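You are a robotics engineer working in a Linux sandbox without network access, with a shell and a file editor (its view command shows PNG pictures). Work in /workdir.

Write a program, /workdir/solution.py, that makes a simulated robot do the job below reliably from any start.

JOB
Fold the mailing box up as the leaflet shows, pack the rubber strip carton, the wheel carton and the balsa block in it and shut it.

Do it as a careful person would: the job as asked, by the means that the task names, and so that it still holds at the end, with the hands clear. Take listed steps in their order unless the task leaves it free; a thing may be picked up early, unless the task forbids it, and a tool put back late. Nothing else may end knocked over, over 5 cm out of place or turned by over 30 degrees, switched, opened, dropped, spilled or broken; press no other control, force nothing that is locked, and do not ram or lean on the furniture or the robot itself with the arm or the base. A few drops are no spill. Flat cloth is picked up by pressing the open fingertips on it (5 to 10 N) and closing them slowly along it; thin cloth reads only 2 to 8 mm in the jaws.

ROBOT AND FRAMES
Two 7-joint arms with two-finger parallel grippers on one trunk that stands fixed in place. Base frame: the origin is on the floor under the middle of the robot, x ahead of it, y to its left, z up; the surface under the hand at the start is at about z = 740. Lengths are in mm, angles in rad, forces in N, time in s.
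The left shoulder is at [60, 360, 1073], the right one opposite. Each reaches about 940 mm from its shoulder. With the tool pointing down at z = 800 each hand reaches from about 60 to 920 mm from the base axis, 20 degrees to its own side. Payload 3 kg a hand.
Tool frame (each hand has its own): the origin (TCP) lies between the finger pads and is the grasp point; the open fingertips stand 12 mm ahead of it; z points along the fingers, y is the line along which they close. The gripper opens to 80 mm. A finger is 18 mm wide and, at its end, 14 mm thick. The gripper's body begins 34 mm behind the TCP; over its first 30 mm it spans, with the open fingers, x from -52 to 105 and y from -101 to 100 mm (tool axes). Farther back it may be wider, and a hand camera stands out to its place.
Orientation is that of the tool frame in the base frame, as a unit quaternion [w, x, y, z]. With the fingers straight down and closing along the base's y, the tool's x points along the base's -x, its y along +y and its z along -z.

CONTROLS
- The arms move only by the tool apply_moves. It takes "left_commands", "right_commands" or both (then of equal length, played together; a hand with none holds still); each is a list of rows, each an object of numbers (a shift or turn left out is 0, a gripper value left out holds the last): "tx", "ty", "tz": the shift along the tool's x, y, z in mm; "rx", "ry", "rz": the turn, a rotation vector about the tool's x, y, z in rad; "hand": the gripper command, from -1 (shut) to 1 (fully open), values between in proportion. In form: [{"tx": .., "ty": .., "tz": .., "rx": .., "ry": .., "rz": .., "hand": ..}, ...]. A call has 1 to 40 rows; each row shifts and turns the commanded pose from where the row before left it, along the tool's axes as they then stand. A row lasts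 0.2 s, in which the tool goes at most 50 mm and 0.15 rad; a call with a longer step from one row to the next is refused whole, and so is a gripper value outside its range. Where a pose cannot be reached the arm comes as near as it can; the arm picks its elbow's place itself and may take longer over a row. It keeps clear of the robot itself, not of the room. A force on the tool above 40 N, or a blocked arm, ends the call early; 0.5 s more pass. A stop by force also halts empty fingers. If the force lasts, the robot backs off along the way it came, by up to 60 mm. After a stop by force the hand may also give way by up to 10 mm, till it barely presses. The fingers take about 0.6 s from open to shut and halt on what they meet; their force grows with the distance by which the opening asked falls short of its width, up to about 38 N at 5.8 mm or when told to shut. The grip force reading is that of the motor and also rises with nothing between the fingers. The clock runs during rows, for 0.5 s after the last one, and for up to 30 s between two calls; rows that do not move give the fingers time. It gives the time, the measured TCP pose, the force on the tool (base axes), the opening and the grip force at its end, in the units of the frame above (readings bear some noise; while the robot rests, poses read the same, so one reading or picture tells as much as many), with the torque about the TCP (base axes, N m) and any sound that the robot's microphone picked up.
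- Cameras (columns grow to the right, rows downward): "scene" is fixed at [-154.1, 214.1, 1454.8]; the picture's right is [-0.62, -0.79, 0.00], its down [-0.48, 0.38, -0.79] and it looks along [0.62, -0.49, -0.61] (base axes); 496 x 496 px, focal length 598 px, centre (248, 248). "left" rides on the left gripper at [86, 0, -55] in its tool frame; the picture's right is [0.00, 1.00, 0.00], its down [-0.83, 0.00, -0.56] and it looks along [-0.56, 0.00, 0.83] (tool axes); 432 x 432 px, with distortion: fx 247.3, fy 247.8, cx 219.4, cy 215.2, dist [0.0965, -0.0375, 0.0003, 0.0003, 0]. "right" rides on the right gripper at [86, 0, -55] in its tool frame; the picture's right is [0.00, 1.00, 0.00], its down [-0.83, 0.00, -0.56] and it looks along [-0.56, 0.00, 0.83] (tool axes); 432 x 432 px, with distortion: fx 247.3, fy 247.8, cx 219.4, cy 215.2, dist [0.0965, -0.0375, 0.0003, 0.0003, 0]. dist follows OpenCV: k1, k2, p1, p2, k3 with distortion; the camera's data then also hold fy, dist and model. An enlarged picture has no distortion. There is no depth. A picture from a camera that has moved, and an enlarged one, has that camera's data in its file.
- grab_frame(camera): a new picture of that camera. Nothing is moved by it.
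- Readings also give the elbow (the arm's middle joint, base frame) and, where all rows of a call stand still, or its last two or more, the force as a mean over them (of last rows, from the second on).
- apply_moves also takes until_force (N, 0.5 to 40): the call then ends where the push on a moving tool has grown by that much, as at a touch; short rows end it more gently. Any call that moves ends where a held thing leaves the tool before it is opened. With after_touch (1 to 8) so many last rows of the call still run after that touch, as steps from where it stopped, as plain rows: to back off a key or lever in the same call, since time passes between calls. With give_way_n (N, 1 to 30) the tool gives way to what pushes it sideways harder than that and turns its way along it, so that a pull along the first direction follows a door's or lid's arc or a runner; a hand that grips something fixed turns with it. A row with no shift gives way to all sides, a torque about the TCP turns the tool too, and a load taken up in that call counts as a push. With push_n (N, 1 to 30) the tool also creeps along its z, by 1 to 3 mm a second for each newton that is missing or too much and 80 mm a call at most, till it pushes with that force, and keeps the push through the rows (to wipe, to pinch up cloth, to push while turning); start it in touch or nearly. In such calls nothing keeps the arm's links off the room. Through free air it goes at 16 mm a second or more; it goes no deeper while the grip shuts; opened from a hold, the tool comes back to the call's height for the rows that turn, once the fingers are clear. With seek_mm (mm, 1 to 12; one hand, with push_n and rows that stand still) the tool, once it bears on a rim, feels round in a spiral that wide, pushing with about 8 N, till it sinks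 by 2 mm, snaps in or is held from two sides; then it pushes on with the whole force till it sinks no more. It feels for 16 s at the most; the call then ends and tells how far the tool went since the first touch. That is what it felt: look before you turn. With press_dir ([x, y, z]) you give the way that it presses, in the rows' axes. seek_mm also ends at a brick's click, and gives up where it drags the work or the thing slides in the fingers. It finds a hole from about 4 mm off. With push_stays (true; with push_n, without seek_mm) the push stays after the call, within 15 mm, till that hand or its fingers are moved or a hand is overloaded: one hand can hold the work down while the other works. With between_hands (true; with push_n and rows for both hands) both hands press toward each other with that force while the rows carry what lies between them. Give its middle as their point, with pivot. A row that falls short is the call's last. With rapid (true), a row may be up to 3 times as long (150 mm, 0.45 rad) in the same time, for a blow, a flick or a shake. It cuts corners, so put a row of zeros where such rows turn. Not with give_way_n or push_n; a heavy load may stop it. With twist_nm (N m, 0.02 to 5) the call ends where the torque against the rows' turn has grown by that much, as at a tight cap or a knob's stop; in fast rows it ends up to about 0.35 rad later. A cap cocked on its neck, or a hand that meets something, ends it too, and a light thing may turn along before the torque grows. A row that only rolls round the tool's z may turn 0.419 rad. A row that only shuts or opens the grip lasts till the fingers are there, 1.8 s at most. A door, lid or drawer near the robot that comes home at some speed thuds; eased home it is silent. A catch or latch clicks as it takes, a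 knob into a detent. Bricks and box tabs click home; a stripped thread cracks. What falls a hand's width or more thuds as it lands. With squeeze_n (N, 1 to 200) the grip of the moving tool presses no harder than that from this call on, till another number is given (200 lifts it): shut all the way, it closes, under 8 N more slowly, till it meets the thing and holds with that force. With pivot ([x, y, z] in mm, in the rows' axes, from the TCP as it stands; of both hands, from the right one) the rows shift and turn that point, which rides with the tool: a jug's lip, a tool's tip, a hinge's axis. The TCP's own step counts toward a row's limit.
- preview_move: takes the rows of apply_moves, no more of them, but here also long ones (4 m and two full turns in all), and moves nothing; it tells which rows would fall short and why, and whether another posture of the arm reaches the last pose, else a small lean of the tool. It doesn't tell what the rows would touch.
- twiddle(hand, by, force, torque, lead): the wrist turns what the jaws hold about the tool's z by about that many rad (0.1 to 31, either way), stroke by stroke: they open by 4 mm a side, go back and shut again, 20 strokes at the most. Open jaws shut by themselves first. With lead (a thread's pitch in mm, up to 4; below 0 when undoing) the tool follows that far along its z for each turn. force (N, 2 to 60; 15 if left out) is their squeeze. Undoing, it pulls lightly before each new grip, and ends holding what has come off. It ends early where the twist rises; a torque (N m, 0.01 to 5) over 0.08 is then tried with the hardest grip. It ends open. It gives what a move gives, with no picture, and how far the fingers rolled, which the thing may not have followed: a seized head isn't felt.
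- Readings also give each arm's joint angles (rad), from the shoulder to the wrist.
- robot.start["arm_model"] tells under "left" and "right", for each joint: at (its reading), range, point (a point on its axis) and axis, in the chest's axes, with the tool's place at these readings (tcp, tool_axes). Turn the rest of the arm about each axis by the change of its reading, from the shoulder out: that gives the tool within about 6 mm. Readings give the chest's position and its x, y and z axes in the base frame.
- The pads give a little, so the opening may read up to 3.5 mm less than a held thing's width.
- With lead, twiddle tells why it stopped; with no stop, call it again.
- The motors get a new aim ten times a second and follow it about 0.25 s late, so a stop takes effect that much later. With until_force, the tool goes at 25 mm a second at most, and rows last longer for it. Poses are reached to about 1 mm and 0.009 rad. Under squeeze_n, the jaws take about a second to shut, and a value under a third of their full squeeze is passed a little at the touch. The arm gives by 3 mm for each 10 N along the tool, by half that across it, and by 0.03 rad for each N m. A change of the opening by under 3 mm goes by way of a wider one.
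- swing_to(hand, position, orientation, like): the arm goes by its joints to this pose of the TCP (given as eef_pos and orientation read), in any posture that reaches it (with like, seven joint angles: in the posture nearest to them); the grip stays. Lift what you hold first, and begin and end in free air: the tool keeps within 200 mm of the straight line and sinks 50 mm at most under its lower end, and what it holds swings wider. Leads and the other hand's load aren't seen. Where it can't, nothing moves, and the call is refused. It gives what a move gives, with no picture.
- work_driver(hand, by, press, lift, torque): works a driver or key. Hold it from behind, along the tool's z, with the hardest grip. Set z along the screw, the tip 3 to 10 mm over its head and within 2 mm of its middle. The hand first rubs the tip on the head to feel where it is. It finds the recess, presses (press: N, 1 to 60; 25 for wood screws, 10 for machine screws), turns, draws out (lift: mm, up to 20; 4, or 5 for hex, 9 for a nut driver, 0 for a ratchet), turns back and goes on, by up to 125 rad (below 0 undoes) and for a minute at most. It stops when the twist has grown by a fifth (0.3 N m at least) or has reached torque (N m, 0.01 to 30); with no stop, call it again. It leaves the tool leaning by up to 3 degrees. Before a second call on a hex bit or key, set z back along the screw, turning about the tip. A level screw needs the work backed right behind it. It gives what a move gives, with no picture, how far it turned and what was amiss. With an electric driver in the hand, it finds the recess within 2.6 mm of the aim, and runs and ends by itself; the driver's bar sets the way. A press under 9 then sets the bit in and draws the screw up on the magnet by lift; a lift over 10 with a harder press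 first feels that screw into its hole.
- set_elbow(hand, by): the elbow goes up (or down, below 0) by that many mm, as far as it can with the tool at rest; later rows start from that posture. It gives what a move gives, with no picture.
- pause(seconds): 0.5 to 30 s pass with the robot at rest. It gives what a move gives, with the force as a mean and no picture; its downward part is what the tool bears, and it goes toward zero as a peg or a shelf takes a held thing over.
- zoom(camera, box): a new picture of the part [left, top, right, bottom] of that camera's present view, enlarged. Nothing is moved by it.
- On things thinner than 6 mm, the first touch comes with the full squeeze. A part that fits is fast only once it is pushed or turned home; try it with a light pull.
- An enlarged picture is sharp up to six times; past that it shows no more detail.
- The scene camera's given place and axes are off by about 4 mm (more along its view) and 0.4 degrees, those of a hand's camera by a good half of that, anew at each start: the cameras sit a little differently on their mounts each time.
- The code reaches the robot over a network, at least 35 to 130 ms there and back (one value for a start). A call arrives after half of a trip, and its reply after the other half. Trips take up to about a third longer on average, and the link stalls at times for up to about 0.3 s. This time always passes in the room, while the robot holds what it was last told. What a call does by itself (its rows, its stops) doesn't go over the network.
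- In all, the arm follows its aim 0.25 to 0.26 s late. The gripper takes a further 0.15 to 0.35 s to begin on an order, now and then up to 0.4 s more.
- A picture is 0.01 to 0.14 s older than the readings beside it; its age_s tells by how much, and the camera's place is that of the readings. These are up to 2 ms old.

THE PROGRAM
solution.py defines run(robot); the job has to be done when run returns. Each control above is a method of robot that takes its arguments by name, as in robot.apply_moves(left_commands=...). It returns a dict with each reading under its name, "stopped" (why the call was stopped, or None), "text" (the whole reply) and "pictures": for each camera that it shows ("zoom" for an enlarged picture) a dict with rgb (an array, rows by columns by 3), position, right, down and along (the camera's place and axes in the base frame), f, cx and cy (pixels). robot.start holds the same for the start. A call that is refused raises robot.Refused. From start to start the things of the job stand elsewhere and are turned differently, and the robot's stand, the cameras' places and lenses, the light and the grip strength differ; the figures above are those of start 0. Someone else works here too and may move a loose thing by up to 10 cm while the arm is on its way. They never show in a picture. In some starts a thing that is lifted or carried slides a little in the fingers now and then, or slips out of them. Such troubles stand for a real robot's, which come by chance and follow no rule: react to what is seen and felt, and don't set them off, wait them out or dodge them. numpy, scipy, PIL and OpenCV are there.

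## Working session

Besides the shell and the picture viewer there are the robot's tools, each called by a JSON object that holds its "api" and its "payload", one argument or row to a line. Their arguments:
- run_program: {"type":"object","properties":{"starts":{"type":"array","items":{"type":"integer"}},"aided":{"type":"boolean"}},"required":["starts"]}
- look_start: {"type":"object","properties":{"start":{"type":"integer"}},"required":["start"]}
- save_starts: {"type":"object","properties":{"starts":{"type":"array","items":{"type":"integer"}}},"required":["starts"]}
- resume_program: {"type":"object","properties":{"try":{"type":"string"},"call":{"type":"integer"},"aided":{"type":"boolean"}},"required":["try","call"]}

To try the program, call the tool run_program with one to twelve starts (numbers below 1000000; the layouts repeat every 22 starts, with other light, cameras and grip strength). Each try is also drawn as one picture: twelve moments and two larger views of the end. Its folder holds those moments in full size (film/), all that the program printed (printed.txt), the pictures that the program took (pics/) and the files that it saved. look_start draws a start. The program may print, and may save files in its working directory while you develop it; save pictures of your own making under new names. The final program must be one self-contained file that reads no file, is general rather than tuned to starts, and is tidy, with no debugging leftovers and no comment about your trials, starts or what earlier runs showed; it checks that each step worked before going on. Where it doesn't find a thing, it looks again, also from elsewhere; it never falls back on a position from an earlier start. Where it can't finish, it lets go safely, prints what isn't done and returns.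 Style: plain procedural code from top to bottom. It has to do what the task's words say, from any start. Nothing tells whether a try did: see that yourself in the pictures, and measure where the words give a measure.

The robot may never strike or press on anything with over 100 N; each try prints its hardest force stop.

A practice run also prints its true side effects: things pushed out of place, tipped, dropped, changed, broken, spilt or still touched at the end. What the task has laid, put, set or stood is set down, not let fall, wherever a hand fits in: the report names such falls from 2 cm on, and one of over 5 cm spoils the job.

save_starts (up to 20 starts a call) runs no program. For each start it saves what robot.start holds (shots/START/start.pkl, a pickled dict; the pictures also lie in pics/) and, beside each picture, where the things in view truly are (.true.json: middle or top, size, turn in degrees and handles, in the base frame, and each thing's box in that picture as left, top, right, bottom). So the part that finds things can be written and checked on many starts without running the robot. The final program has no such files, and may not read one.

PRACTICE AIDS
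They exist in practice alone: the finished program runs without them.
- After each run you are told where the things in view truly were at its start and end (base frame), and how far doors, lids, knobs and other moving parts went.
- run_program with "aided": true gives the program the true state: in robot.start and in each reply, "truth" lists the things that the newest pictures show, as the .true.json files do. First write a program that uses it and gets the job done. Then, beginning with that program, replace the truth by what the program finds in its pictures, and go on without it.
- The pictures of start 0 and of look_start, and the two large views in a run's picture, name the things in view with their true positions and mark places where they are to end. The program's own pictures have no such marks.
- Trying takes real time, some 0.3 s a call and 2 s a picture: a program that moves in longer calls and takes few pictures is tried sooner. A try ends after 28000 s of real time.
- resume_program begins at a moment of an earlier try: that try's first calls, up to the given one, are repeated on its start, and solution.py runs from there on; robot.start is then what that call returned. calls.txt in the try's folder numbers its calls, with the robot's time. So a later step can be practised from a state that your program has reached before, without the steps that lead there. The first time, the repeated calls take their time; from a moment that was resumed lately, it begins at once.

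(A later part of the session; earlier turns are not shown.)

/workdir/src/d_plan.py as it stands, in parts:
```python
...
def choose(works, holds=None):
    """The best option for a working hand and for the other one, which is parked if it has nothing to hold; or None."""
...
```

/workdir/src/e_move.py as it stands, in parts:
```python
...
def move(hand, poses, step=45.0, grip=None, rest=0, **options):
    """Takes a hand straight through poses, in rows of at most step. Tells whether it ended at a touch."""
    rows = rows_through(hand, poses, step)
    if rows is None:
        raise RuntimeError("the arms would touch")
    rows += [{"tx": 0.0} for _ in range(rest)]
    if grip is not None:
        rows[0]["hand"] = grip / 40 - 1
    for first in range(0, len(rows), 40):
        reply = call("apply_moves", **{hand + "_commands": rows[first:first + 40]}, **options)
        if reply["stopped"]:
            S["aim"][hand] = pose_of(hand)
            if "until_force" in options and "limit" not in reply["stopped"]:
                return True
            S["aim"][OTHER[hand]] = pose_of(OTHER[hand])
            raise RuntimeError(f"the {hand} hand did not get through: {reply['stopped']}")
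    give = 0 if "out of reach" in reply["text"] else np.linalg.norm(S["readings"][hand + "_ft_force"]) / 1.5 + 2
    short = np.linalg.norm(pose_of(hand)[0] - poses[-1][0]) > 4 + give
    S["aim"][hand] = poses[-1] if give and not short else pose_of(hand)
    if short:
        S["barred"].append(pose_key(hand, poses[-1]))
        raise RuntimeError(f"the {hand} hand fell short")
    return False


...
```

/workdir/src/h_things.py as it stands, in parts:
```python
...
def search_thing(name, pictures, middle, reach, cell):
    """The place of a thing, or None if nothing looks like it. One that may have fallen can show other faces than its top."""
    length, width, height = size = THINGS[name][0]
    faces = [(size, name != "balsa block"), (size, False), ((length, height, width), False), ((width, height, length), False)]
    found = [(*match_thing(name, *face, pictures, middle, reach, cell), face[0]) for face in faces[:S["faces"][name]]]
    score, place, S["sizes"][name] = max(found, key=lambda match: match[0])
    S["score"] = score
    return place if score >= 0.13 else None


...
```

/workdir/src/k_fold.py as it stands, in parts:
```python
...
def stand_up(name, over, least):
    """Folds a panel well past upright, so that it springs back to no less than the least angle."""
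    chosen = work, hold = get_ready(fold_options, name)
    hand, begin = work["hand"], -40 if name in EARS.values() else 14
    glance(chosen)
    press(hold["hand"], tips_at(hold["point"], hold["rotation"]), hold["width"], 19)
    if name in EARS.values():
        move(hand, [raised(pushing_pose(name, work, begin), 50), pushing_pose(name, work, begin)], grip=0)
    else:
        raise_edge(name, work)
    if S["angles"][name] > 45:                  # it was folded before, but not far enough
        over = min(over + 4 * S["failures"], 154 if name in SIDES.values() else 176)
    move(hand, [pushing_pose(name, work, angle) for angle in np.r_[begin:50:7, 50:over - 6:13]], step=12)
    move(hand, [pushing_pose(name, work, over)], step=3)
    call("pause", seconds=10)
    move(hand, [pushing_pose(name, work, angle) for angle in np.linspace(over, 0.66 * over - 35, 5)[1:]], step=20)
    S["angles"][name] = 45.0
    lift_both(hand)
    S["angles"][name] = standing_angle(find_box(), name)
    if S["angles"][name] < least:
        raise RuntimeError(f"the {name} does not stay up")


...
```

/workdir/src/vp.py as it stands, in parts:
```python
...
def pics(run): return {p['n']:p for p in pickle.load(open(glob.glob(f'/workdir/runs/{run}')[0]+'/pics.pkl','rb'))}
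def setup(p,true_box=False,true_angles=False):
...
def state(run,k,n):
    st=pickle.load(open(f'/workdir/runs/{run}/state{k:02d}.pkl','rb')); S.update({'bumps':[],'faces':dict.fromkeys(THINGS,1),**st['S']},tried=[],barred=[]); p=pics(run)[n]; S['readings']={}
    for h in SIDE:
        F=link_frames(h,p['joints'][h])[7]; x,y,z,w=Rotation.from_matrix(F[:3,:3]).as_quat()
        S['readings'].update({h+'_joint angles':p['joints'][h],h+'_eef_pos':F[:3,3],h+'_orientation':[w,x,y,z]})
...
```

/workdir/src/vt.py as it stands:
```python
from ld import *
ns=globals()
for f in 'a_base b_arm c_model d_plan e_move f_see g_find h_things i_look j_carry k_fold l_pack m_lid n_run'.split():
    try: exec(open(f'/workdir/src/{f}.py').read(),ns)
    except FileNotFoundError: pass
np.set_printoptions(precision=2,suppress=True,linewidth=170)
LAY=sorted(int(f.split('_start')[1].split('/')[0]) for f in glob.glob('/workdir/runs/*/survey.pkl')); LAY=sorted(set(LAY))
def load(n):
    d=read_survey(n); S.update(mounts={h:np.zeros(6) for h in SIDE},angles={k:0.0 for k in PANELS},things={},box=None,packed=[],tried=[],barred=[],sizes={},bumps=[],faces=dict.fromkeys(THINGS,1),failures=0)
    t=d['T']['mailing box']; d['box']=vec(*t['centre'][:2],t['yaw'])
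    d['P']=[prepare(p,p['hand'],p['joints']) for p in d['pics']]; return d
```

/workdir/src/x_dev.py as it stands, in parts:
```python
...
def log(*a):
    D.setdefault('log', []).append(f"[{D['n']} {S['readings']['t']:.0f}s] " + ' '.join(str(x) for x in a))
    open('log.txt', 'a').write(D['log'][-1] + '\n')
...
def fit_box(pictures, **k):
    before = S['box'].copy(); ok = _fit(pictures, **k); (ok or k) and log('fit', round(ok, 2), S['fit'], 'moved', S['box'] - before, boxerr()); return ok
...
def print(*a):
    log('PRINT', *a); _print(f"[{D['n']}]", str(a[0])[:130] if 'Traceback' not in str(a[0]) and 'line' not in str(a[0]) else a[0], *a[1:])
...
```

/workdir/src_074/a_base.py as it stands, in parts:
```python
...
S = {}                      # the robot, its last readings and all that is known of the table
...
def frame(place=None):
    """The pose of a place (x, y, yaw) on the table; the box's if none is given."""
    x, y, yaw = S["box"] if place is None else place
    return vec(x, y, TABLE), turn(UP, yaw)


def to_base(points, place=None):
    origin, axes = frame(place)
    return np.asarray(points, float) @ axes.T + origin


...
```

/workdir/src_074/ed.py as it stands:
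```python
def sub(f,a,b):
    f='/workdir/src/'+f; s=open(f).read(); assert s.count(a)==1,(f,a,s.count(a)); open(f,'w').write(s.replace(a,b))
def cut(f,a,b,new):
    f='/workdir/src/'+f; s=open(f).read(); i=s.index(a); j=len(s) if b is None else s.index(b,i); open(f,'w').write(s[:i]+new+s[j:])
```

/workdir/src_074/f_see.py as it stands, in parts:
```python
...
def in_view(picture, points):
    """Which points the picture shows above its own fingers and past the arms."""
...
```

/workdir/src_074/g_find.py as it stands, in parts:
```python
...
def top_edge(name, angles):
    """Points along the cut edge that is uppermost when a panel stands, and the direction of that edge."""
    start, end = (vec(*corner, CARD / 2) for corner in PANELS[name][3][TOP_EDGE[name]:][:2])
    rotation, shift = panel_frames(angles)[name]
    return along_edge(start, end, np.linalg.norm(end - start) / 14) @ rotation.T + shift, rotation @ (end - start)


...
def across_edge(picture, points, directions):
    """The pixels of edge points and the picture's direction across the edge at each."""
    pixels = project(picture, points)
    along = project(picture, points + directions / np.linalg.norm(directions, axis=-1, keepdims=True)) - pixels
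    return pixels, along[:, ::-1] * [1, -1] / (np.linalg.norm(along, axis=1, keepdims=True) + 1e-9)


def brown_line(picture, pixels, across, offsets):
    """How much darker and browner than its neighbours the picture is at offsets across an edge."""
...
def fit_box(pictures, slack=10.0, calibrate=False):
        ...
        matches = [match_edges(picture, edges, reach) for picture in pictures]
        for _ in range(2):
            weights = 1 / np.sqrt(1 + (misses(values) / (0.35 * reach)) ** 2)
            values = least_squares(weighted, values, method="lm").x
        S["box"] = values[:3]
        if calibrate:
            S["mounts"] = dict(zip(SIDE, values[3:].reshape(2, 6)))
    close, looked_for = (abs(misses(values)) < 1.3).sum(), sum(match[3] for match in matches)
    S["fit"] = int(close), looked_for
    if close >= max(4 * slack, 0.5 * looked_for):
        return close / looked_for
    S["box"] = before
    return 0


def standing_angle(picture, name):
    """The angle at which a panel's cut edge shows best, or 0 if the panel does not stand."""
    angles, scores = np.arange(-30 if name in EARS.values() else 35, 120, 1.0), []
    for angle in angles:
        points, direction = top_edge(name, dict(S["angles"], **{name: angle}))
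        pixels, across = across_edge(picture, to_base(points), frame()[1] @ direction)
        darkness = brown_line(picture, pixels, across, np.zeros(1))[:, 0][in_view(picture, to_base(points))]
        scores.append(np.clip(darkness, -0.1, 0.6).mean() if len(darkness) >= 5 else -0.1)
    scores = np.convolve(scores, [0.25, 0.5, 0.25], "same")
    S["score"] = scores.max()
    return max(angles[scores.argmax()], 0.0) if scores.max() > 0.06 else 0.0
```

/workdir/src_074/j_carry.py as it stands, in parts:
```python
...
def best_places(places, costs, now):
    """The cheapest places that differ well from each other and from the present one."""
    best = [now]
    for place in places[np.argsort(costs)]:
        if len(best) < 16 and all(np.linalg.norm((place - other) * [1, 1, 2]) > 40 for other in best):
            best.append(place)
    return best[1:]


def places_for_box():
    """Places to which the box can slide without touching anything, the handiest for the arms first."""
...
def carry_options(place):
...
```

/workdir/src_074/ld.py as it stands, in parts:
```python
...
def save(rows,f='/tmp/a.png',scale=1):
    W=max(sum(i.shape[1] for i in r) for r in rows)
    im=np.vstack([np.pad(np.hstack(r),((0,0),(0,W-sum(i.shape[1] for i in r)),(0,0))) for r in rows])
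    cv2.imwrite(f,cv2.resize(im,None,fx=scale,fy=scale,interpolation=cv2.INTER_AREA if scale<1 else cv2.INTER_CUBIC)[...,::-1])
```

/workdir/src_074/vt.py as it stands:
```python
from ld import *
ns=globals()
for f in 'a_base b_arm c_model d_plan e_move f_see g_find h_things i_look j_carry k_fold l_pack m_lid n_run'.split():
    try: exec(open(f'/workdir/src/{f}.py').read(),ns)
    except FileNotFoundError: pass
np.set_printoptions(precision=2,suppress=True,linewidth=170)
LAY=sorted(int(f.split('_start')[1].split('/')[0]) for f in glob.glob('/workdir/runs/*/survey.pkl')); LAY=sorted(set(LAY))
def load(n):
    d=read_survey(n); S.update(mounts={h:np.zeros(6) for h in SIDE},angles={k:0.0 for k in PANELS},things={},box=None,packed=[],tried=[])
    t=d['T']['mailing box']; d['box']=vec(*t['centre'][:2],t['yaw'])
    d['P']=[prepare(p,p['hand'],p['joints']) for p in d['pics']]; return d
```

View /workdir/runs/080_start69/film.png

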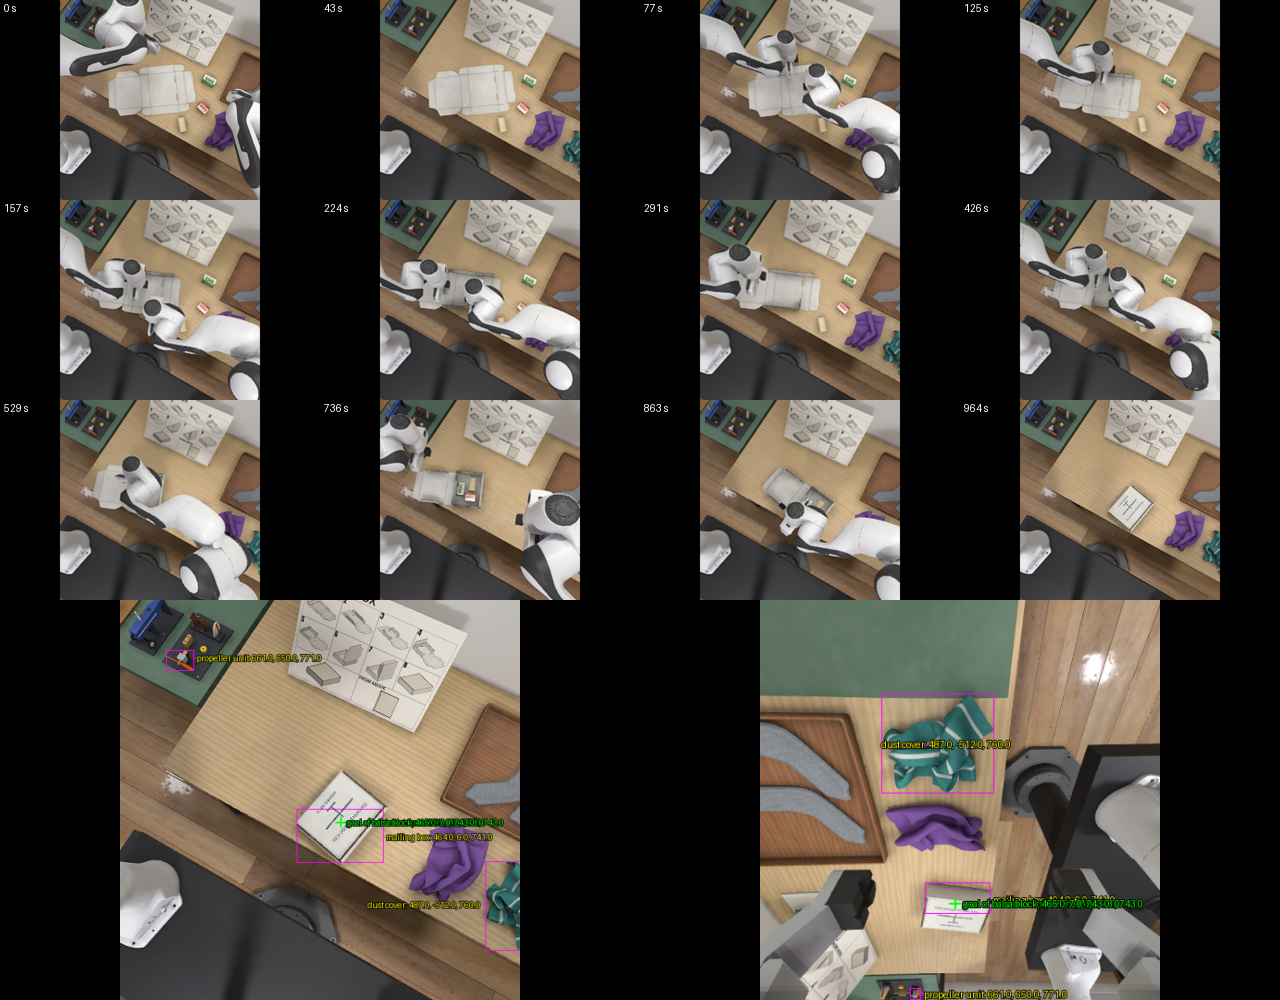

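```bash
cd /workdir/src; ls ../runs/080_start69/film; ./lg 080_start69 100 122; ./lg 080_start69 424 436 | grep -v " F \["; echo; ./lg 080_start78 98 117; echo; ./lg 080_start73 240 268; echo; ./lg 080_start80 158 170
```

```text
00_0s.png
01_43s.png
02_77s.png
03_125s.png
04_157s.png
05_224s.png
06_291s.png
07_426s.png
08_529s.png
09_736s.png
10_863s.png
11_964s.png
103 fit 0.83 (59, 71) moved [-1.2 1.1 -0.4] [0.4 -1.] yaw 0.1
104 l [-1 148 7] F [-1 0 0] w 20 | o [0 1 0] | LS85 RS84 LF-7 RF-6 LB-7 RB-6 | [0 -1] yaw 0
105 l [0 148 3] F [-1 1 6] w 20 | o [0 0 -1] | | [0 -1] yaw 0
106 l [0 148 3] F [-1 3 19] w 20 | o [0 1 0] | | [0 -1] yaw 0
107 r [-139 -114 24] F [0 0 1] w 0 | o [-2 3 19] | | [0 -1] yaw 0
108 r [-61 -56 29] F [0 -1 0] w 0 | o [-2 2 20] | LS87 LF145 | [0 -1] yaw 0
109 r [-65 -51 27] F [0 -2 0] w 0 | o [-2 3 19] | LS85 LF152 | [0 -1] yaw 0
110 r [-65 -52 27] F [0 0 -1] w 0 | o [-1 4 19] | LS84 | [0 -1] yaw 0
111 r [-83 -103 34] F [0 -1 0] w 0 | o [-2 4 19] | LS79 LF91 | [0 -1] yaw 0
113 r [-83 -105 130] F [0 1 -1] w 0 | o [-2 2 18] | | [0 -1] yaw 0
115 l [-1 147 130] F [0 0 -1] w 20 | o [0 0 -1] | | [0 -1] yaw 0
115 go l90@0,45 r-
118 fit 0.85 (81, 95) moved [0.9 -1.5 0.2] [0.2 0.7] yaw -0.2
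118 angle left front ear 0.0 score 0.06 | LS79 RS84 LF91 RF-6 LB-7 RB-6
118 PRINT fold in the left front ear: the left front ear does not stay up
118 go r0@0,45 l-
121 fit 0.9 (151, 167) moved [-0.2 0.8 0.2] [0. -0.1] yaw -0.4
121 go r0 l-90@0,148
425 go r0@0,120 l-
428 fit 0.93 (124, 134) moved [1.4 0.8 0.3] [-0.4 -1.8] yaw -0.3
428 PRINT shut the lid: no posture of the arms reaches there
428 go l90@0,120 r-
431 fit 0.95 (93, 98) moved [0.8 -1.1 0.1] [-1.2 -0.7] yaw -0.4
431 CARRY [497.2 -15.3 0.4] [465. 0. -10.]
431 go r90@-96,28 l-
434 fit 0.88 (29, 33) moved [-0.5 1.2 0.3] [-0.7 -1.9] yaw -0.6

98 l [-164 62 4] F [1 0 0] w 0 | o [6 0 18] | RS83 | [8 1] yaw -4
99 l [-159 62 2] F [0 -1 0] w 0 | o [6 -2 19] | | [8 1] yaw -4
100 l [-153 62 1] F [0 0 0] w 0 | o [6 -2 18] | | [8 1] yaw -4
101 l [-150 62 2] F [0 1 0] w 0 | o [6 0 17] | | [8 1] yaw -4
102 l [-146 62 0] F [0 0 1] w 0 | o [6 -1 18] | | [8 1] yaw -4
103 l [-141 62 1] F [1 0 0] w 0 | o [5 -2 18] | | [8 1] yaw -4
104 l [-139 63 1] F [-3 0 0] w 0 | o [5 -2 18] | | [8 1] yaw -4
105 l [-139 62 1] F [-8 2 3] w 0 | o [7 -1 18] | | [8 1] yaw -4
106 l [-84 62 27] F [-1 0 -1] w 0 | o [6 -1 18] | LS7 | [1 2] yaw -4
107 l [-78 63 20] F [-1 0 0] w 0 | o [5 -1 19] | | [1 2] yaw -4
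108 l [-78 63 20] F [0 0 0] w 0 | o [5 0 18] | | [1 2] yaw -4
109 l [-126 63 29] F [0 1 0] w 0 | o [6 -1 17] | | [0 2] yaw -4
111 l [-122 87 128] F [1 0 0] w 0 | o [4 0 17] | | [0 2] yaw -4
113 r [48 -58 130] F [2 -1 -1] w 20 | o [0 0 0] | | [-1 2] yaw -4
113 go l0@0,45 r-
116 fit 0.99 (164, 166) moved [-0.9 2.2 -4.9] [-0.7 -0.] yaw 0.7
116 angle left side 0.0 score 0.01 | LS7 RS83
116 PRINT fold up the left side: the left side does not stay up
116 go r-90@0,45 l-

240 STOP apply_moves stopped in row 7 (left hand): the force on the tool changed by as much as was asked; the commanded pose now li
240 l [-4 43 10] F [0 1 -1] w 44 | o [0 -1 0] | LS89 RS90 LF90 RF90 LB96 RB96 FW89 WT80 IW99 | [-1 0] yaw 0
241 l [-4 43 10] F [0 1 0] w 51 | o [0 0 -1] | | [-1 0] yaw 0
243 l [-2 44 130] F [1 0 0] w 51 | o [0 0 0] | | [-1 0] yaw 0
244 go r0@0,45 l-
244 PRINT pack the rubber strip carton: no safe way for the arms
244 go l90@0,45 r-
246 fit 0.91 (128, 140) moved [-0.3 0.9 -0.3] [-0.4 -0.4] yaw 0.5
246 thing rubber strip carton [508.9 147.7 184.] score 0.46 err [-11.1 14.7] 4
246 go r0@509,148 l-
249 thing rubber strip carton [518.9 133.7 0.] score 0.62 (70, 45, 28) z 757.0 err [-1.1 0.7] 0
249 go l90@519,134 r-
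252 thing rubber strip carton [520.9 131.7 0.] score 0.52 (70, 45, 28) z 757.0 err [0.9 -1.3] 0
252 done pack the rubber strip carton cpu 10 LS89 RS90 LF90 RF90 LB96 RB96 FW89 WT80 IW99 [-0.4 -0.4] yaw 0.5
252 ===== 9 pack the wheel carton
252 go r-90@-0,-4 l-
255 thing wheel carton [846. -42. 136.] score 0.77 err [0. 0.] 2
256 r [327 -131 38] F [0 0 0] w 75 | o [0 0 1] | | [0 0] yaw 0
257 r [324 -128 9] F [0 -1 1] w 75 | o [0 -1 0] | | [0 0] yaw 0
258 r [324 -128 9] F [-1 2 0] w 52 | o [1 0 0] | | [0 0] yaw 0
259 r [187 -42 14] F [0 1 0] w 52 | o [-1 -1 0] | | [0 0] yaw 0
260 STOP apply_moves stopped in row 4 (right hand): the force on the tool changed by as much as was asked; the commanded pose now l
260 r [188 -40 9] F [1 0 0] w 52 | o [-1 0 -1] | | [0 0] yaw 0
261 r [188 -40 9] F [0 0 0] w 76 | o [0 1 0] | | [0 0] yaw 0
263 r [188 -46 131] F [0 0 0] w 76 | o [0 0 1] | | [0 0] yaw 0
263 PRINT pack the wheel carton: the right hand fell short
263 go l90@0,120 r-
266 fit 0.95 (140, 147) moved [-0.1 -1. 0.1] [-0.4 0.6] yaw 0.4
266 go l0@709,45 r-
268 thing wheel carton [709.4 46.7 136.] score 0.47 (55, 45, 26) z 753.0 err [-1.6 -0.3] 1
268 go r180@0,0 l-

158 fit 0.8 (245, 308) moved [-2.1 -3.8 -0.1] [0.4 0.7] yaw 0.1
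158 fit 0.8 (245, 308) moved [0.6 0.2 0.2] [0.4 0.7] yaw 0.1
158 angle right front ear 89.0 score 0.07 | LS80 RS78 LF89 RF89 LB-8
158 done fold in the right front ear cpu 7 LS80 RS78 LF89 RF89 LB-8 [0.4 0.7] yaw 0.1
158 ===== 5 fold in the left back ear
158 go l90 r-90@0,-105
159 REFUSED swing_to it found no way there; nothing moved
160 REFUSED swing_to it found no way there; nothing moved
161 REFUSED swing_to it found no way there; nothing moved
162 REFUSED swing_to it found no way there; nothing moved
162 PRINT fold in the left back ear: no safe way for the arms
162 go l90@0,45 r-
165 fit 0.73 (96, 132) moved [0.1 -0. -0.] [0.3 0.8] yaw 0.2
165 go r-90 l90@0,245
170 fit 0.89 (92, 103) moved [-0.3 -0.1 0.] [0.6 0.8] yaw 0.1
```

```bash
cd /workdir/src; ./lg 080_start78 72 97; python3 - <<'E'
import glob,re,numpy as np
SH={'left side':'LS','right side':'RS','left front ear':'LF','right front ear':'RF','left back ear':'LB','right back ear':'RB','left wing':'LW','right wing':'RW','flap':'FL'}
R={}
for f in glob.glob('/workdir/runs/07[249]_*/log.txt')+glob.glob('/workdir/runs/080_*/log.txt'):
    for l in open(f):
        m=re.match(r'\[(\d+).*\] angle (.*) ([\d.]+) score (-?[\d.]+) \| (.*)',l)
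        if m:
            t=re.search(SH[m[2]]+r'(-?\d+)',m[5]); t=int(t[1]) if t else 0
            R.setdefault(m[2].split()[-1],[]).append((float(m[4]),float(m[3]),t,f.split('/')[3],m[1],m[2]))
for k,v in R.items():
    v.sort(); print(k,len(v),'pct',np.percentile([x[0] for x in v],[5,25,50]),'bad',[x for x in v if abs(x[1]-x[2])>6 or x[0]<0.085])
E
grep -h "fit " ../runs/079*/log.txt ../runs/080*/log.txt | awk '{print $4}' | sort -n | awk '{a[NR]=$1} END{print NR, a[1],a[5],a[10],a[20],a[50],a[100],a[int(NR/2)]}'
```

```text
72 r [58 -58 3] F [-3 -1 15] w 20 | o [0 -1 0] | RS83 | [1 -2] yaw 0
73 r [58 -58 3] F [-3 0 17] w 20 | o [0 0 0] | | [1 -2] yaw 0
74 l [-164 62 4] F [0 -1 0] w 0 | o [-2 -1 17] | | [1 -2] yaw 0
75 l [-160 62 2] F [-1 1 0] w 0 | o [-2 0 17] | | [1 -2] yaw 0
76 l [-154 62 2] F [1 1 -1] w 0 | o [-1 0 17] | | [1 -2] yaw 0
77 l [-150 63 1] F [-1 0 1] w 0 | o [-2 0 17] | | [1 -2] yaw 0
78 l [-148 63 0] F [-8 3 0] w 0 | o [0 -1 17] | | [1 -1] yaw 0
79 l [-138 62 19] F [1 1 0] w 0 | o [4 -2 16] | | [3 0] yaw -1
80 l [-161 63 22] F [0 0 0] w 0 | o [4 0 15] | | [3 0] yaw -1
81 l [-164 61 3] F [0 0 -1] w 0 | o [4 -2 15] | | [3 0] yaw -1
82 l [-160 61 3] F [0 1 1] w 0 | o [2 -1 16] | | [3 0] yaw -1
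83 l [-154 63 2] F [0 0 1] w 0 | o [3 -1 16] | | [3 0] yaw -1
84 l [-149 62 0] F [-1 0 1] w 0 | o [4 -1 16] | | [3 0] yaw -1
85 l [-146 62 1] F [0 0 0] w 0 | o [4 -1 16] | | [3 0] yaw -1
86 l [-145 62 1] F [-6 1 0] w 0 | o [4 0 16] | | [3 0] yaw -1
87 l [-134 61 16] F [0 0 -1] w 0 | o [7 -2 18] | | [6 0] yaw -2
88 l [-158 62 20] F [0 0 0] w 0 | o [6 -2 18] | | [6 0] yaw -2
89 l [-164 62 4] F [0 0 0] w 0 | o [6 -2 16] | | [6 0] yaw -2
90 l [-159 62 3] F [0 -1 0] w 0 | o [5 -2 16] | | [6 0] yaw -2
91 l [-154 62 2] F [1 1 -1] w 0 | o [5 -2 18] | | [5 1] yaw -2
92 l [-150 62 0] F [1 1 0] w 0 | o [6 -2 18] | | [5 1] yaw -2
93 l [-146 62 1] F [0 0 1] w 0 | o [5 -2 18] | | [5 1] yaw -2
94 l [-142 62 1] F [-2 0 1] w 0 | o [5 -1 18] | | [5 1] yaw -2
95 l [-142 62 1] F [-9 2 0] w 0 | o [5 -2 18] | | [5 1] yaw -2
96 l [-136 65 13] F [-11 5 -2] w 0 | o [8 -1 17] | LS15 | [9 1] yaw -4
97 l [-146 63 17] F [0 0 -1] w 0 | o [7 -2 18] | | [8 1] yaw -4
side 95 pct [0.15  0.185 0.23 ] bad [(0.01, 0.0, 7, '080_start78', '116', 'left side')]
ear 188 pct [0.08 0.11 0.13] bad [(0.05, 0.0, 96, '074_start35', '164', 'left back ear'), (0.06, 0.0, 91, '080_start69', '118', 'left front ear'), (0.07, 88.0, 88, '080_start73', '140', 'right front ear'), (0.07, 89.0, 89, '080_start80', '158', 'right front ear'), (0.07, 95.0, 96, '074_start35', '187', 'left back ear'), (0.07, 95.0, 96, '080_start73', '184', 'right back ear'), (0.07, 100.0, 99, '080_start79', '165', 'left back ear'), (0.08, 87.0, 90, '074_start38', '107', 'left front ear'), (0.08, 88.0, 89, '080_start79', '111', 'left front ear'), (0.08, 88.0, 89, '080_start79', '144', 'right front ear'), (0.08, 89.0, 89, '074_start33', '182', 'left front ear'), (0.08, 89.0, 89, '080_start80', '133', 'left front ear'), (0.08, 91.0, 89, '072_start25', '135',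 'right front ear'), (0.08, 91.0, 91, '072_start25', '116', 'left front ear')]
wing 94 pct [0.01 0.11 0.16] bad [(0.0, 0.0, 0, '074_start26', '456', 'left wing'), (0.0, 0.0, 0, '074_start26', '521', 'left wing'), (0.0, 0.0, 0, '074_start26', '649', 'left wing'), (0.01, 0.0, 0, '074_start26', '394', 'left wing'), (0.01, 0.0, 0, '074_start26', '424', 'left wing'), (0.01, 0.0, 0, '074_start26', '489', 'left wing'), (0.01, 0.0, 0, '074_start26', '553', 'left wing'), (0.01, 0.0, 0, '074_start26', '585', 'left wing'), (0.01, 0.0, 0, '074_start26', '617', 'left wing'), (0.01, 0.0, 0, '074_start26', '680', 'left wing')]
flap 41 pct [0.14 0.18 0.2 ] bad []
771 0 0.54 0.57 0.6 0.67 0.74 0.93
```

```bash
cd /workdir/src; cat > /tmp/v3.py <<'E'
exec(open('/workdir/src/vp.py').read().split("if __name__")[0])
ims=[]
for run,n,name in (('074_start35',164,'left back ear'),('080_start69',118,'left front ear'),('080_start73',140,'right front ear'),('080_start79',165,'left back ear')):
    A=pics(run); p=A[n]; P=setup(p); fit_box([P]); S['angles'][name]=45.
    angles=np.arange(-30,120,1.0); sc=[]
    for a in angles:
        pts,d=top_edge(name,dict(S['angles'],**{name:a})); px,ac=across_edge(P,to_base(pts),frame()[1]@d)
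        k=brown_line(P,px,ac,np.zeros(1))[:,0][in_view(P,to_base(pts))]; sc.append(np.clip(k,-.1,.6).mean() if len(k)>=5 else -.1)
    sc=np.convolve(sc,[.25,.5,.25],'same'); b=sc.argmax(); print(run,angles[b],sc[b].round(3),'second',np.where(abs(angles-angles[b])>12,sc,-1).max().round(3), S['angles'])
    ims.append(cv2.resize(p['rgb'][40:290,90:350],None,fx=2.2,fy=2.2,interpolation=cv2.INTER_CUBIC))
save([ims[:2],ims[2:]])
E
python3 /tmp/v3.py | cut -c1-80
```

```text
074_start35 98.0 0.055 second 0.032 {'bottom': 0.0, 'front wall': 0.0, 'wall top
080_start69 92.0 0.057 second 0.023 {'bottom': 0.0, 'front wall': 0.0, 'wall top
080_start73 88.0 0.074 second 0.013 {'bottom': 0.0, 'front wall': 0.0, 'wall top
080_start79 100.0 0.071 second 0.046 {'bottom': 0.0, 'front wall': 0.0, 'wall to
```

View /tmp/a.png

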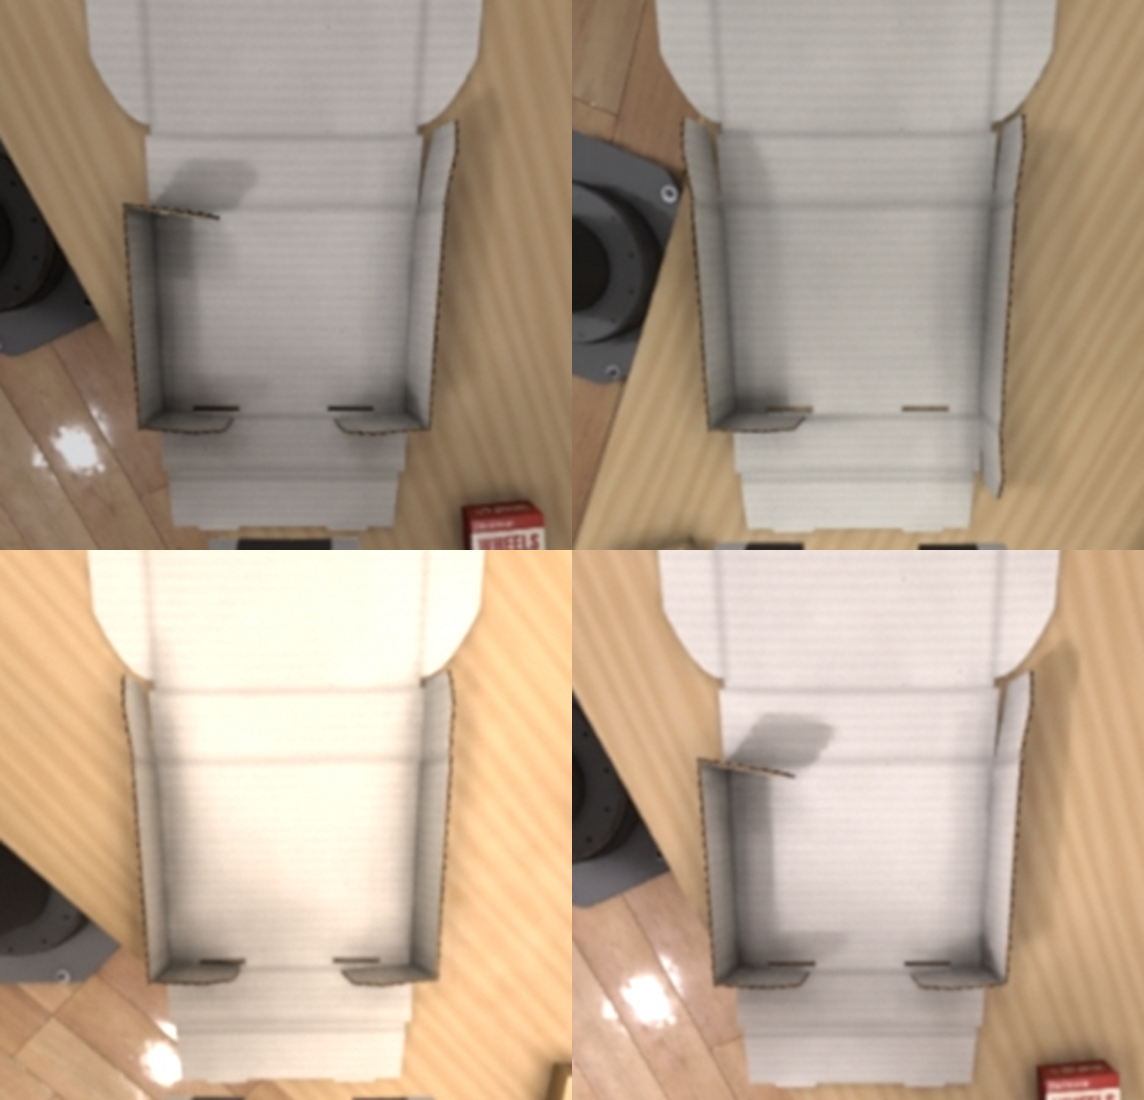

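```bash
cd /workdir/src; cat > /tmp/v4.py <<'E'
exec(open('/workdir/src/vp.py').read().split("if __name__")[0])
import time
src=open('/workdir/src/j_carry.py').read().replace("len(best) < 16","len(best) < 60"); exec(src)
for run,k,n,f,a in (('080_start69',15,428,lid_options,()),('079_start48',12,332,fold_options,('left wing',))):
    state(run,k-1 if run[:3]=='080' else 11,n)
    print(run,S['box'],S['angles']['flap'],S['angles']['left wing'],S['packed'])
    for fl in (0,1):
        S['failures']=fl; here=S['box']; out=''; t0=time.time()
        for place in places_for_box():
            way=choose(carry_options(place)); S['box']=place; su=choose(*f(*a)); S['box']=here
            out+='#' if way and su else 'w' if way else 's' if su else '.'
        print(fl,out,round(time.time()-t0))
E
python3 /tmp/v4.py; cat a_base.py b_arm.py c_model.py d_plan.py e_move.py f_see.py g_find.py h_things.py i_look.py j_carry.py k_fold.py l_pack.py m_lid.py n_run.py | awk '{n=length($0)} n>120{a++} n>130{b++} n>140{c++} END{print NR,a,b,c}'; python3 -c "import black" ; python3 -c "import pyflakes"; python3 --version
```

```text
080_start69 [493.01 158.17  18.48] 56.0 97.0 ['rubber strip carton', 'wheel carton', 'balsa block']
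0 w#w#ww####w###wwww##w##w#######w#w#www##wwwww#ww##w#ww#w### 40
1 w#w#ww####w###wwww##w##w#######w#w#www##wwwww#ww##w#ww#w### 40
079_start48 [ 388.86 -269.46   20.25] 0.0 0.0 ['rubber strip carton', 'wheel carton', 'balsa block']
0 wwwwwwwwwwwwwwwwwwwwwwwwwwww 17
1 wwww#wwwwwww#wwwwwwwwwwwwwwwwwwwwwwwwww# 23
1728 90 44 14
Python 3.13.15Traceback (most recent call last):
  File "<string>", line 1, in <module>
    import black
ModuleNotFoundError: No module named 'black'
Traceback (most recent call last):
  File "<string>", line 1, in <module>
    import pyflakes
ModuleNotFoundError: No module named 'pyflakes'
```

```bash
cd /workdir/src; rm -rf ../src_080; cp -r ../src ../src_080; cat > /tmp/e3.py <<'E'
exec(open('ed.py').read())
sub('g_find.py','''    S["score"] = scores.max()\n''','')
sub('g_find.py','scores.max() > 0.06','scores.max() > 0.04')
sub('g_find.py','''    S["fit"] = int(close), looked_for\n''','')
sub('h_things.py','''    S["score"] = score\n''','')
sub('e_move.py','> 4 + give','> 4 + 1.5 * give')
sub('j_carry.py','''    """The cheapest places that differ well from each other and from the present one."""
    best = [now]
    for place in places[np.argsort(costs)]:
        if len(best) < 16 and all(np.linalg.norm((place - other) * [1, 1, 2]) > 40 for other in best):
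            best.append(place)
''','''    """The cheapest places that differ well from each other and from the present one; more of them after a mishap."""
    best, count, spacing = [now], 16 + 16 * S["failures"], 40 - 3 * S["failures"]
    for place in places[np.argsort(costs)]:
        if len(best) < count and np.linalg.norm((place - best) * [1, 1, 2], axis=1).min() > spacing:
            best.append(place)
''')
sub('mkd',"for a in sys.argv[1:]:",'''for a,b in (("    return max(angles[scores.argmax()]",'    S["score"] = scores.max()\\n'),("    if close >= max(4",'    S["fit"] = int(close), looked_for\\n'),("    return place if score >=",'    S["score"] = score\\n')):
    assert src.count(a)==1; src=src.replace(a,b+a)
for a in sys.argv[1:]:''')
E
python3 /tmp/e3.py; for f in a_base b_arm c_model d_plan e_move f_see g_find h_things i_look j_carry k_fold l_pack m_lid n_run; do awk -v f=$f 'length($0)>120{print f":"FNR": "$0}' $f.py; done
```

```text
c_model:21:                          [(x * sx, y) for x, y in ((92, 130.5), (106, 136.5), (118, 149), (129, 171), (129, 251.5), (92, 266))])
c_model:24:                                 [(x * sx, y * sy) for x, y in ((99.7, 75.6), (99.7, end), (130, end), (140, end - 20), (140, 75.6))])
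c_model:26: TOP_EDGE = {"flap": 1, **dict.fromkeys(SIDES.values(), 1), **dict.fromkeys(WINGS.values(), 3), **dict.fromkeys(EARS.values(), 3)}
d_plan:25:     gaps.append((block_gap(balls, vec(60, 0, 650), np.eye(3), vec(78, 360, 162)) - radius).min())       # the robot's own trunk
d_plan:57:     if option.get("hand", hand) != hand or reach > 810 or any(pose_key(hand, pose) in S["barred"] for pose in option["poses"]):
d_plan:59:     cost = option.get("cost", 0) + 20 * S["tried"].count(key_of(hand, option))      # a repeated step is done another way
d_plan:69:         folded = path[0, 3] > 2.97 - 0.0024 * swivel or path[:, 3].max() > 2.94        # so far that the arm would meet itself
d_plan:99:     path = np.array([balls_of(hand, joints) for joints in np.linspace(start, end, int(abs(end - start).max() / 0.06) + 2)])
d_plan:141:             if path is None or arm_gap(path[-1], still) < 8 or arm_gap(path, still) < min(35, arm_gap(path[[0, -1]], still) - 3):
d_plan:151:                     heapq.heappush(queue, (cost + length + 1e-6 * len(queue), after, state, swings + [(hand, pose, joints)]))
e_move:43:             rows.append(dict(zip(("tx", "ty", "tz", "rx", "ry", "rz"), (np.r_[shift @ rotation, spin] / count).tolist())))
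e_move:127:             S["barred"] += [pose_key(option["hand"], option["poses"][0]) for option in options if option["hand"] in hands and "rotation" in option]
e_move:132:                 reply = call("swing_to", hand=hand, position=pose[0].tolist(), orientation=[w, x, y, z], like=joints.tolist())
f_see:29:     rays = ((points - picture["position"]) @ picture["axes"] - mount[:3]) @ Rotation.from_rotvec(mount[3:], degrees=True).as_matrix()
f_see:41:     shown = (pixels.min(-1) > 3) & (pixels[..., 0] < picture["rgb"].shape[1] - 4) & (pixels[..., 1] < picture["cy"] + 0.23 * picture["fy"])
f_see:67:     return (colours[..., 0] < -0.22) & (colours[..., 0] > -0.75) & (abs(colours[..., 1] + 0.06) < 0.09) & (colours[..., 2] > -0.35)
f_see:94:     return (cv2.dilate if by > 0 else cv2.erode)(mask.astype(np.uint8), cv2.getStructuringElement(cv2.MORPH_ELLIPSE, (size, size)))
g_find:17:         match = cv2.filter2D(card, -1, (drawn / drawn.sum() - ring / ring.sum()).astype(np.float32), borderType=cv2.BORDER_CONSTANT)
g_find:50:                 if not beside or all(other in EARS.values() and other not in flat and PANELS[other][0] != name for other in beside):
g_find:58:         rows += [[point, heading(0), heading(-90)] for point in along_edge(vec(-85, -80.5, 47.5), vec(85, -80.5, 47.5), 5)]
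g_find:69:             eye, flat = (to_box(picture["position"]) - shift) @ rotation - CARD / 2 * UP, (points - shift) @ rotation - CARD / 2 * UP
g_find:102:     within, beyond = (sample(picture["rgb"][..., 2], pixels[:, None] + (offsets + aside)[:, None] * across[:, None]) for aside in (-1, 1))
g_find:120:         return np.concatenate([((project(picture, to_base(points, values[:3]), mounts[picture["hand"]]) - pixels) * across).sum(1)
g_find:124:         return np.r_[misses(values) * weights, (values[:3] - before) * [1, 1, 2.5] / slack, values[3:] / mount_slack[:len(values) - 3]]
h_things:28:     """How well and at which place (x, y, yaw) a thing's upper face shows best. It is the printed one, or a plain one."""
h_things:47:         ends, sides = ((one > 1) & (one < 10) & (other < 0) for one, other in ((past_end, past_side), (past_side, past_end)))
h_things:54:         parts += [(np.sqrt(around), strip & (axis * sign > 0)) for strip, axis in ((ends, x), (sides, y)) for sign in (1, -1)]
h_things:63:     """The place of a thing, or None if nothing looks like it. One that may have fallen can show other faces than its top."""
h_things:65:     faces = [(size, name != "balsa block"), (size, False), ((length, height, width), False), ((width, height, length), False)]
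i_look:11:     return dict(more, rotation=rotation, point=point, poses=[tips_at(vec(*point, height) - rotation @ vec(86, 0, -55 - TIP), rotation, place)])
i_look:27:     go(choose([view_option((ahead, 230), 90, 560, BASE, hand="left")], [view_option((ahead, -270), -90, 560, BASE, hand="right")]))
i_look:49:     pictures += [look_from(vec(0, 90), 440, cameras=[90], hand="left"), look_from(vec(0, 210), 440, cameras=[0, 180], hand="left"),
i_look:50:                  look_from(vec(0, -70), 440, cameras=[-90], hand="right"), look_from(vec(0, -230), 440, cameras=[0, 180], hand="right")]
i_look:74:         for guess in [search_box(pictures)] + [vec(*to_base((x, y, 0), before)[:2], before[2]) for x in (-30, 0, 30) for y in range(-60, 61, 30)]:
i_look:90:     if not fit_box([take_picture(option["hand"]) for option in options if "rotation" in option], slack=1.0) and not S["failures"]:
j_carry:14:                 options.append(dict(poses=[raised(touch, HOVER - point[2]), touch], point=point, rotation=rotation, width=width, cost=cost))
j_carry:64:         return places[:, None, :2] + np.dstack([c * points[:, 0] - s * points[:, 1], s * points[:, 0] + c * points[:, 1]])
j_carry:66:     places = np.stack(np.meshgrid(np.arange(360, 680, 15.0), np.arange(-330, 300, 15.0), np.arange(-30, 91, 10.0)), -1).reshape(-1, 3)
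j_carry:73:     cost = (((middle - [500, 0]) / [70, 150]) ** 2).sum(1) + (places[:, 2] / 30) ** 2 + (((places - S["box"]) / [300, 300, 90]) ** 2).sum(1)
j_carry:85:             option["poses"] += [tips_at(option["point"], option["rotation"], S["box"] + share * (place - S["box"])) for share in (0.5, 1)]
j_carry:96:     move(work["hand"], [tips_at(work["point"], work["rotation"], start + share * (place - start)) for share in np.linspace(0.1, 1, 10)], step=20)
k_fold:15:     point = vec(*crease, height) + work["at"] * abs(heading(outward + 90)) + (out + half_width(work["rotation"], way)) * way
k_fold:24:         rotation, shift = panel_frames({**S["angles"], name: angle, SIDES[sx]: side})[name]     # drawn upward, its corner clears the bottom
k_fold:31:         return edge_pose(name, work, (length - 11) * cos(angle) - 0.5 * sin(angle), 1.5 + (length - 11) * sin(angle) + 0.5 * cos(angle))
k_fold:41:         works += [dict(rotation=tool(toward + 180, 20, toward), cost=30) for toward in (outward, PANELS[PANELS[name][0]][2])]
k_fold:45:         works = [dict(at=at, rotation=tool(camera), cost=15 * (camera % 180 == 0)) for at in (-62, 62) for camera in (90, -90, outward + 180)]
k_fold:46:         holds = press_options([(-x / 8, -52), (-x / 8, 52)], width=44) + press_options([(-0.6 * x, -58), (-0.6 * x, 58)], cost=25)
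k_fold:49:         holds = (press_options([(-x / 4, 245)], [90], lean=25, toward=90) + press_options([(-0.53 * x, 255)], [90], cost=10)
k_fold:50:                  + press_options([(-0.53 * x, 168)], [-90], cost=10) + press_options([(-0.53 * x, 152)], [-90], cost=30))
k_fold:53:         holds = sum((press_options([(at, 185)], [90 - 90 * np.sign(at)]) + press_options([(at, 163)], [-90], cost=25) for at in (-49, 49)), [])
k_fold:55:         first = pushing_pose(name, work, -40) if name in EARS.values() else edge_pose(name, work, length_of(name) + 13, 1)
k_fold:57:         work.update(poses=[hover, first] + [pushing_pose(name, work, angle) for angle in (50, 90, 125, 160)], spare=[name])
k_fold:147:     works = [dict(at=at, pair=sx, rotation=tool(camera), cost=abs(at) / 2, spare=["front wall", "wall top", "inner wall", SIDES[-sx]])
k_fold:150:         work["poses"] = [jaw_pose(work, 109, HOVER), side_pose(work, 26, 85), side_pose(work, 26, 35), jaw_pose(work, 109, 1),
k_fold:167:             move(hand, [jaw_pose(work, *point) for point in (edge[6] - [0, 7], edge[5] - [0, 7], (length + 3, edge[4, 1]), (length + 3, 16))], step=20)
k_fold:178:     """Folds the inner wall down between the jaws and presses its tabs home with the palm. Tells whether they clicked."""
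k_fold:207:     move(hand, [side_pose(work, 26, 85), side_pose(work, 26, 35)], grip=0)      # a side that sags lifts its ear into the roll
k_fold:212:         move(hand, [jaw_pose(work, face - 83.3, up, 70) for face, up in ((50, 26), (40, 32), (28, 37), (14, 41), (1.5, 43))], step=6)
k_fold:218:         move(hand, [jaw_pose(work, *roll_point(*shape), 44, lean) for shape, lean in zip(shapes, (4, 4, 0, 0, -4))], step=8)
l_pack:10:     return start[0] + share * (end[0] - start[0]), start[1] @ Rotation.from_rotvec(share * rotation_vector(start[1].T @ end[1])).as_matrix()
l_pack:20:     taken = [taken_cells(set(S["things"]) - {name}), grown(taken_cells([]), 8)] + [draw_thing(other, spot_of(other)) for other in S["packed"]]
l_pack:21:     return distance_from(cv2.polylines(np.any(taken, 0).astype(np.uint8), [to_cells(to_base(np.c_[PANELS["bottom"][3], np.zeros(4)]))], True, 1))
l_pack:30:     return map_at(free, fingers).min() > 12 and sum(np.linalg.norm(fingers - bump, axis=1).min() < 14 for bump in S["bumps"]) < 3
l_pack:43:         grasp, put = tips_at(GRASP * UP, tool(camera), S["things"][name]), tips_at((GRASP + CARD) * UP, tool(camera), place)
l_pack:46:         openings = [width + more for more in (10, 20) if has_finger_room(fingers_beside(name, GRASP * UP, tool(camera), width + more), free)]
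l_pack:48:             options.append(dict(poses=[raised(grasp, HOVER), grasp, *way, put], point=GRASP * UP, rotation=tool(camera), across=width,
l_pack:64:                 options.append(dict(poses=[*way_down(grasp), tips_at(point, rotation, place)], point=point, rotation=rotation,
l_pack:65:                                     across=across, opening=opening, place=place, cost=(lean + span) / 3 + askew, spare=[name]))
l_pack:80:             options.append(dict(poses=[*way_down(touch), (touch[0] + way, rotation)], point=point, rotation=rotation, way=way,
l_pack:86:     """The ways to tip a thing that stands on a side or an end over toward the side with more room, by its upper edge."""
l_pack:88:     ahead = max((1, -1), key=lambda sign: map_at(free, to_base([(x, sign * y, 0) for x in (-20, 20) for y in (20, 35, 50)], place)).mean())
l_pack:94:         options.append(dict(poses=[raised(arc[0], HOVER - S["sizes"][name][2]), *arc], rotation=tool(camera), spare=[name, "bottom"]))
l_pack:103:     rim = to_base(vec(*[(x, y, 0) for x in (-0.5, 0, 0.5) for y in (-0.5, 0, 0.5)]) * THINGS[name][0], (0, 0, now[2]))[:, :2]
l_pack:110:     return best_places(places, cost + 3 * np.maximum(80 - map_at(free, places), 0) + 2 * np.maximum(150 - map_at(S["clutter"][-1][1], places), 0), now)
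l_pack:211:     """Lifts a held thing over the wall and sets it down at its spot; if that is not free, it goes back to where it lay."""
m_lid:12:     return vec(82, 46.5) + 148 * heading(slope)[:2] + 29 * heading(slope + flap)[:2] + 1.5 * heading(slope + flap - 90)[:2]
m_lid:18:     return tips_at(vec(option["at"], y + away * 9 * cos(lean), z - 9 * sin(lean)), turn(heading(180), away * lean) @ option["rotation"])
m_lid:22:     """One hand works the lid with one finger while the rest of it passes beside the box; the other is at the front wall."""
m_lid:23:     works = [dict(at=125 * sx, away=1, pair=sx, rotation=tool(camera), spare=list(PANELS)) for sx in SIDES for camera in (90, -90)]
m_lid:26:         ways = (305, HOVER, 0), (305, 21, 0), (230, 110, 0), (155, 150, 0), (300, 55, 25), (215, 90, 25), (124, 122, 25), (126, 9, 25), (20, 53, 25)
m_lid:29:         hold["poses"] = [finger_pose(hold, *way) for way in ((-110, HOVER, 40), (-80.5, 39, 40), (-116, 105, 15), (-57, 88, 15), (-63, 55, 15))]
m_lid:38:         return [finger_pose(work, 124 + radius * cos(angle), 1.5 + radius * sin(angle), lean) for radius, angle, lean in ways]
m_lid:45:     move(hand, round_crease([(125, angle, 25) for angle in (18, 30, 45)] + [(124, 60, 25), (123, 75, 25), (122, 89, 25)]), step=12, rest=3)
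m_lid:55:     move(hand, [finger_pose(work, *on_lid(back, slope, 8) - [share * bite, 0], 25) for back, slope, share in arc], step=5, rest=3)
m_lid:71:     move(other, [finger_pose(hold, -110, 42, 40), finger_pose(hold, -116, 105, 15), finger_pose(hold, *on_flap(152, 35), 15)], step=20)
m_lid:74:     for slope in range(152, 167, 2):            # the lid is pressed down ahead of the flap's finger, or that would push the box away
m_lid:81:     move(hand, [finger_pose(work, 35, 66, 25), finger_pose(work, 135, 75, 25)], step=20)      # clear of a lid that springs back
m_lid:86:     if not home or not shown.any() or (colours[shown][:, 0] > -0.22).mean() > 0.05:     # the things or the table still show
n_run:39:     S.update(robot=robot, readings=dict(robot.start), clicks=0, box=None, things={}, packed=[], faces=dict.fromkeys(THINGS, 1), sizes={}, bumps=[],
n_run:40:              angles=dict.fromkeys(PANELS, 0.0), mounts={hand: np.zeros(6) for hand in SIDE}, clutter=[(275, np.zeros(MAP_SHAPE))])
```

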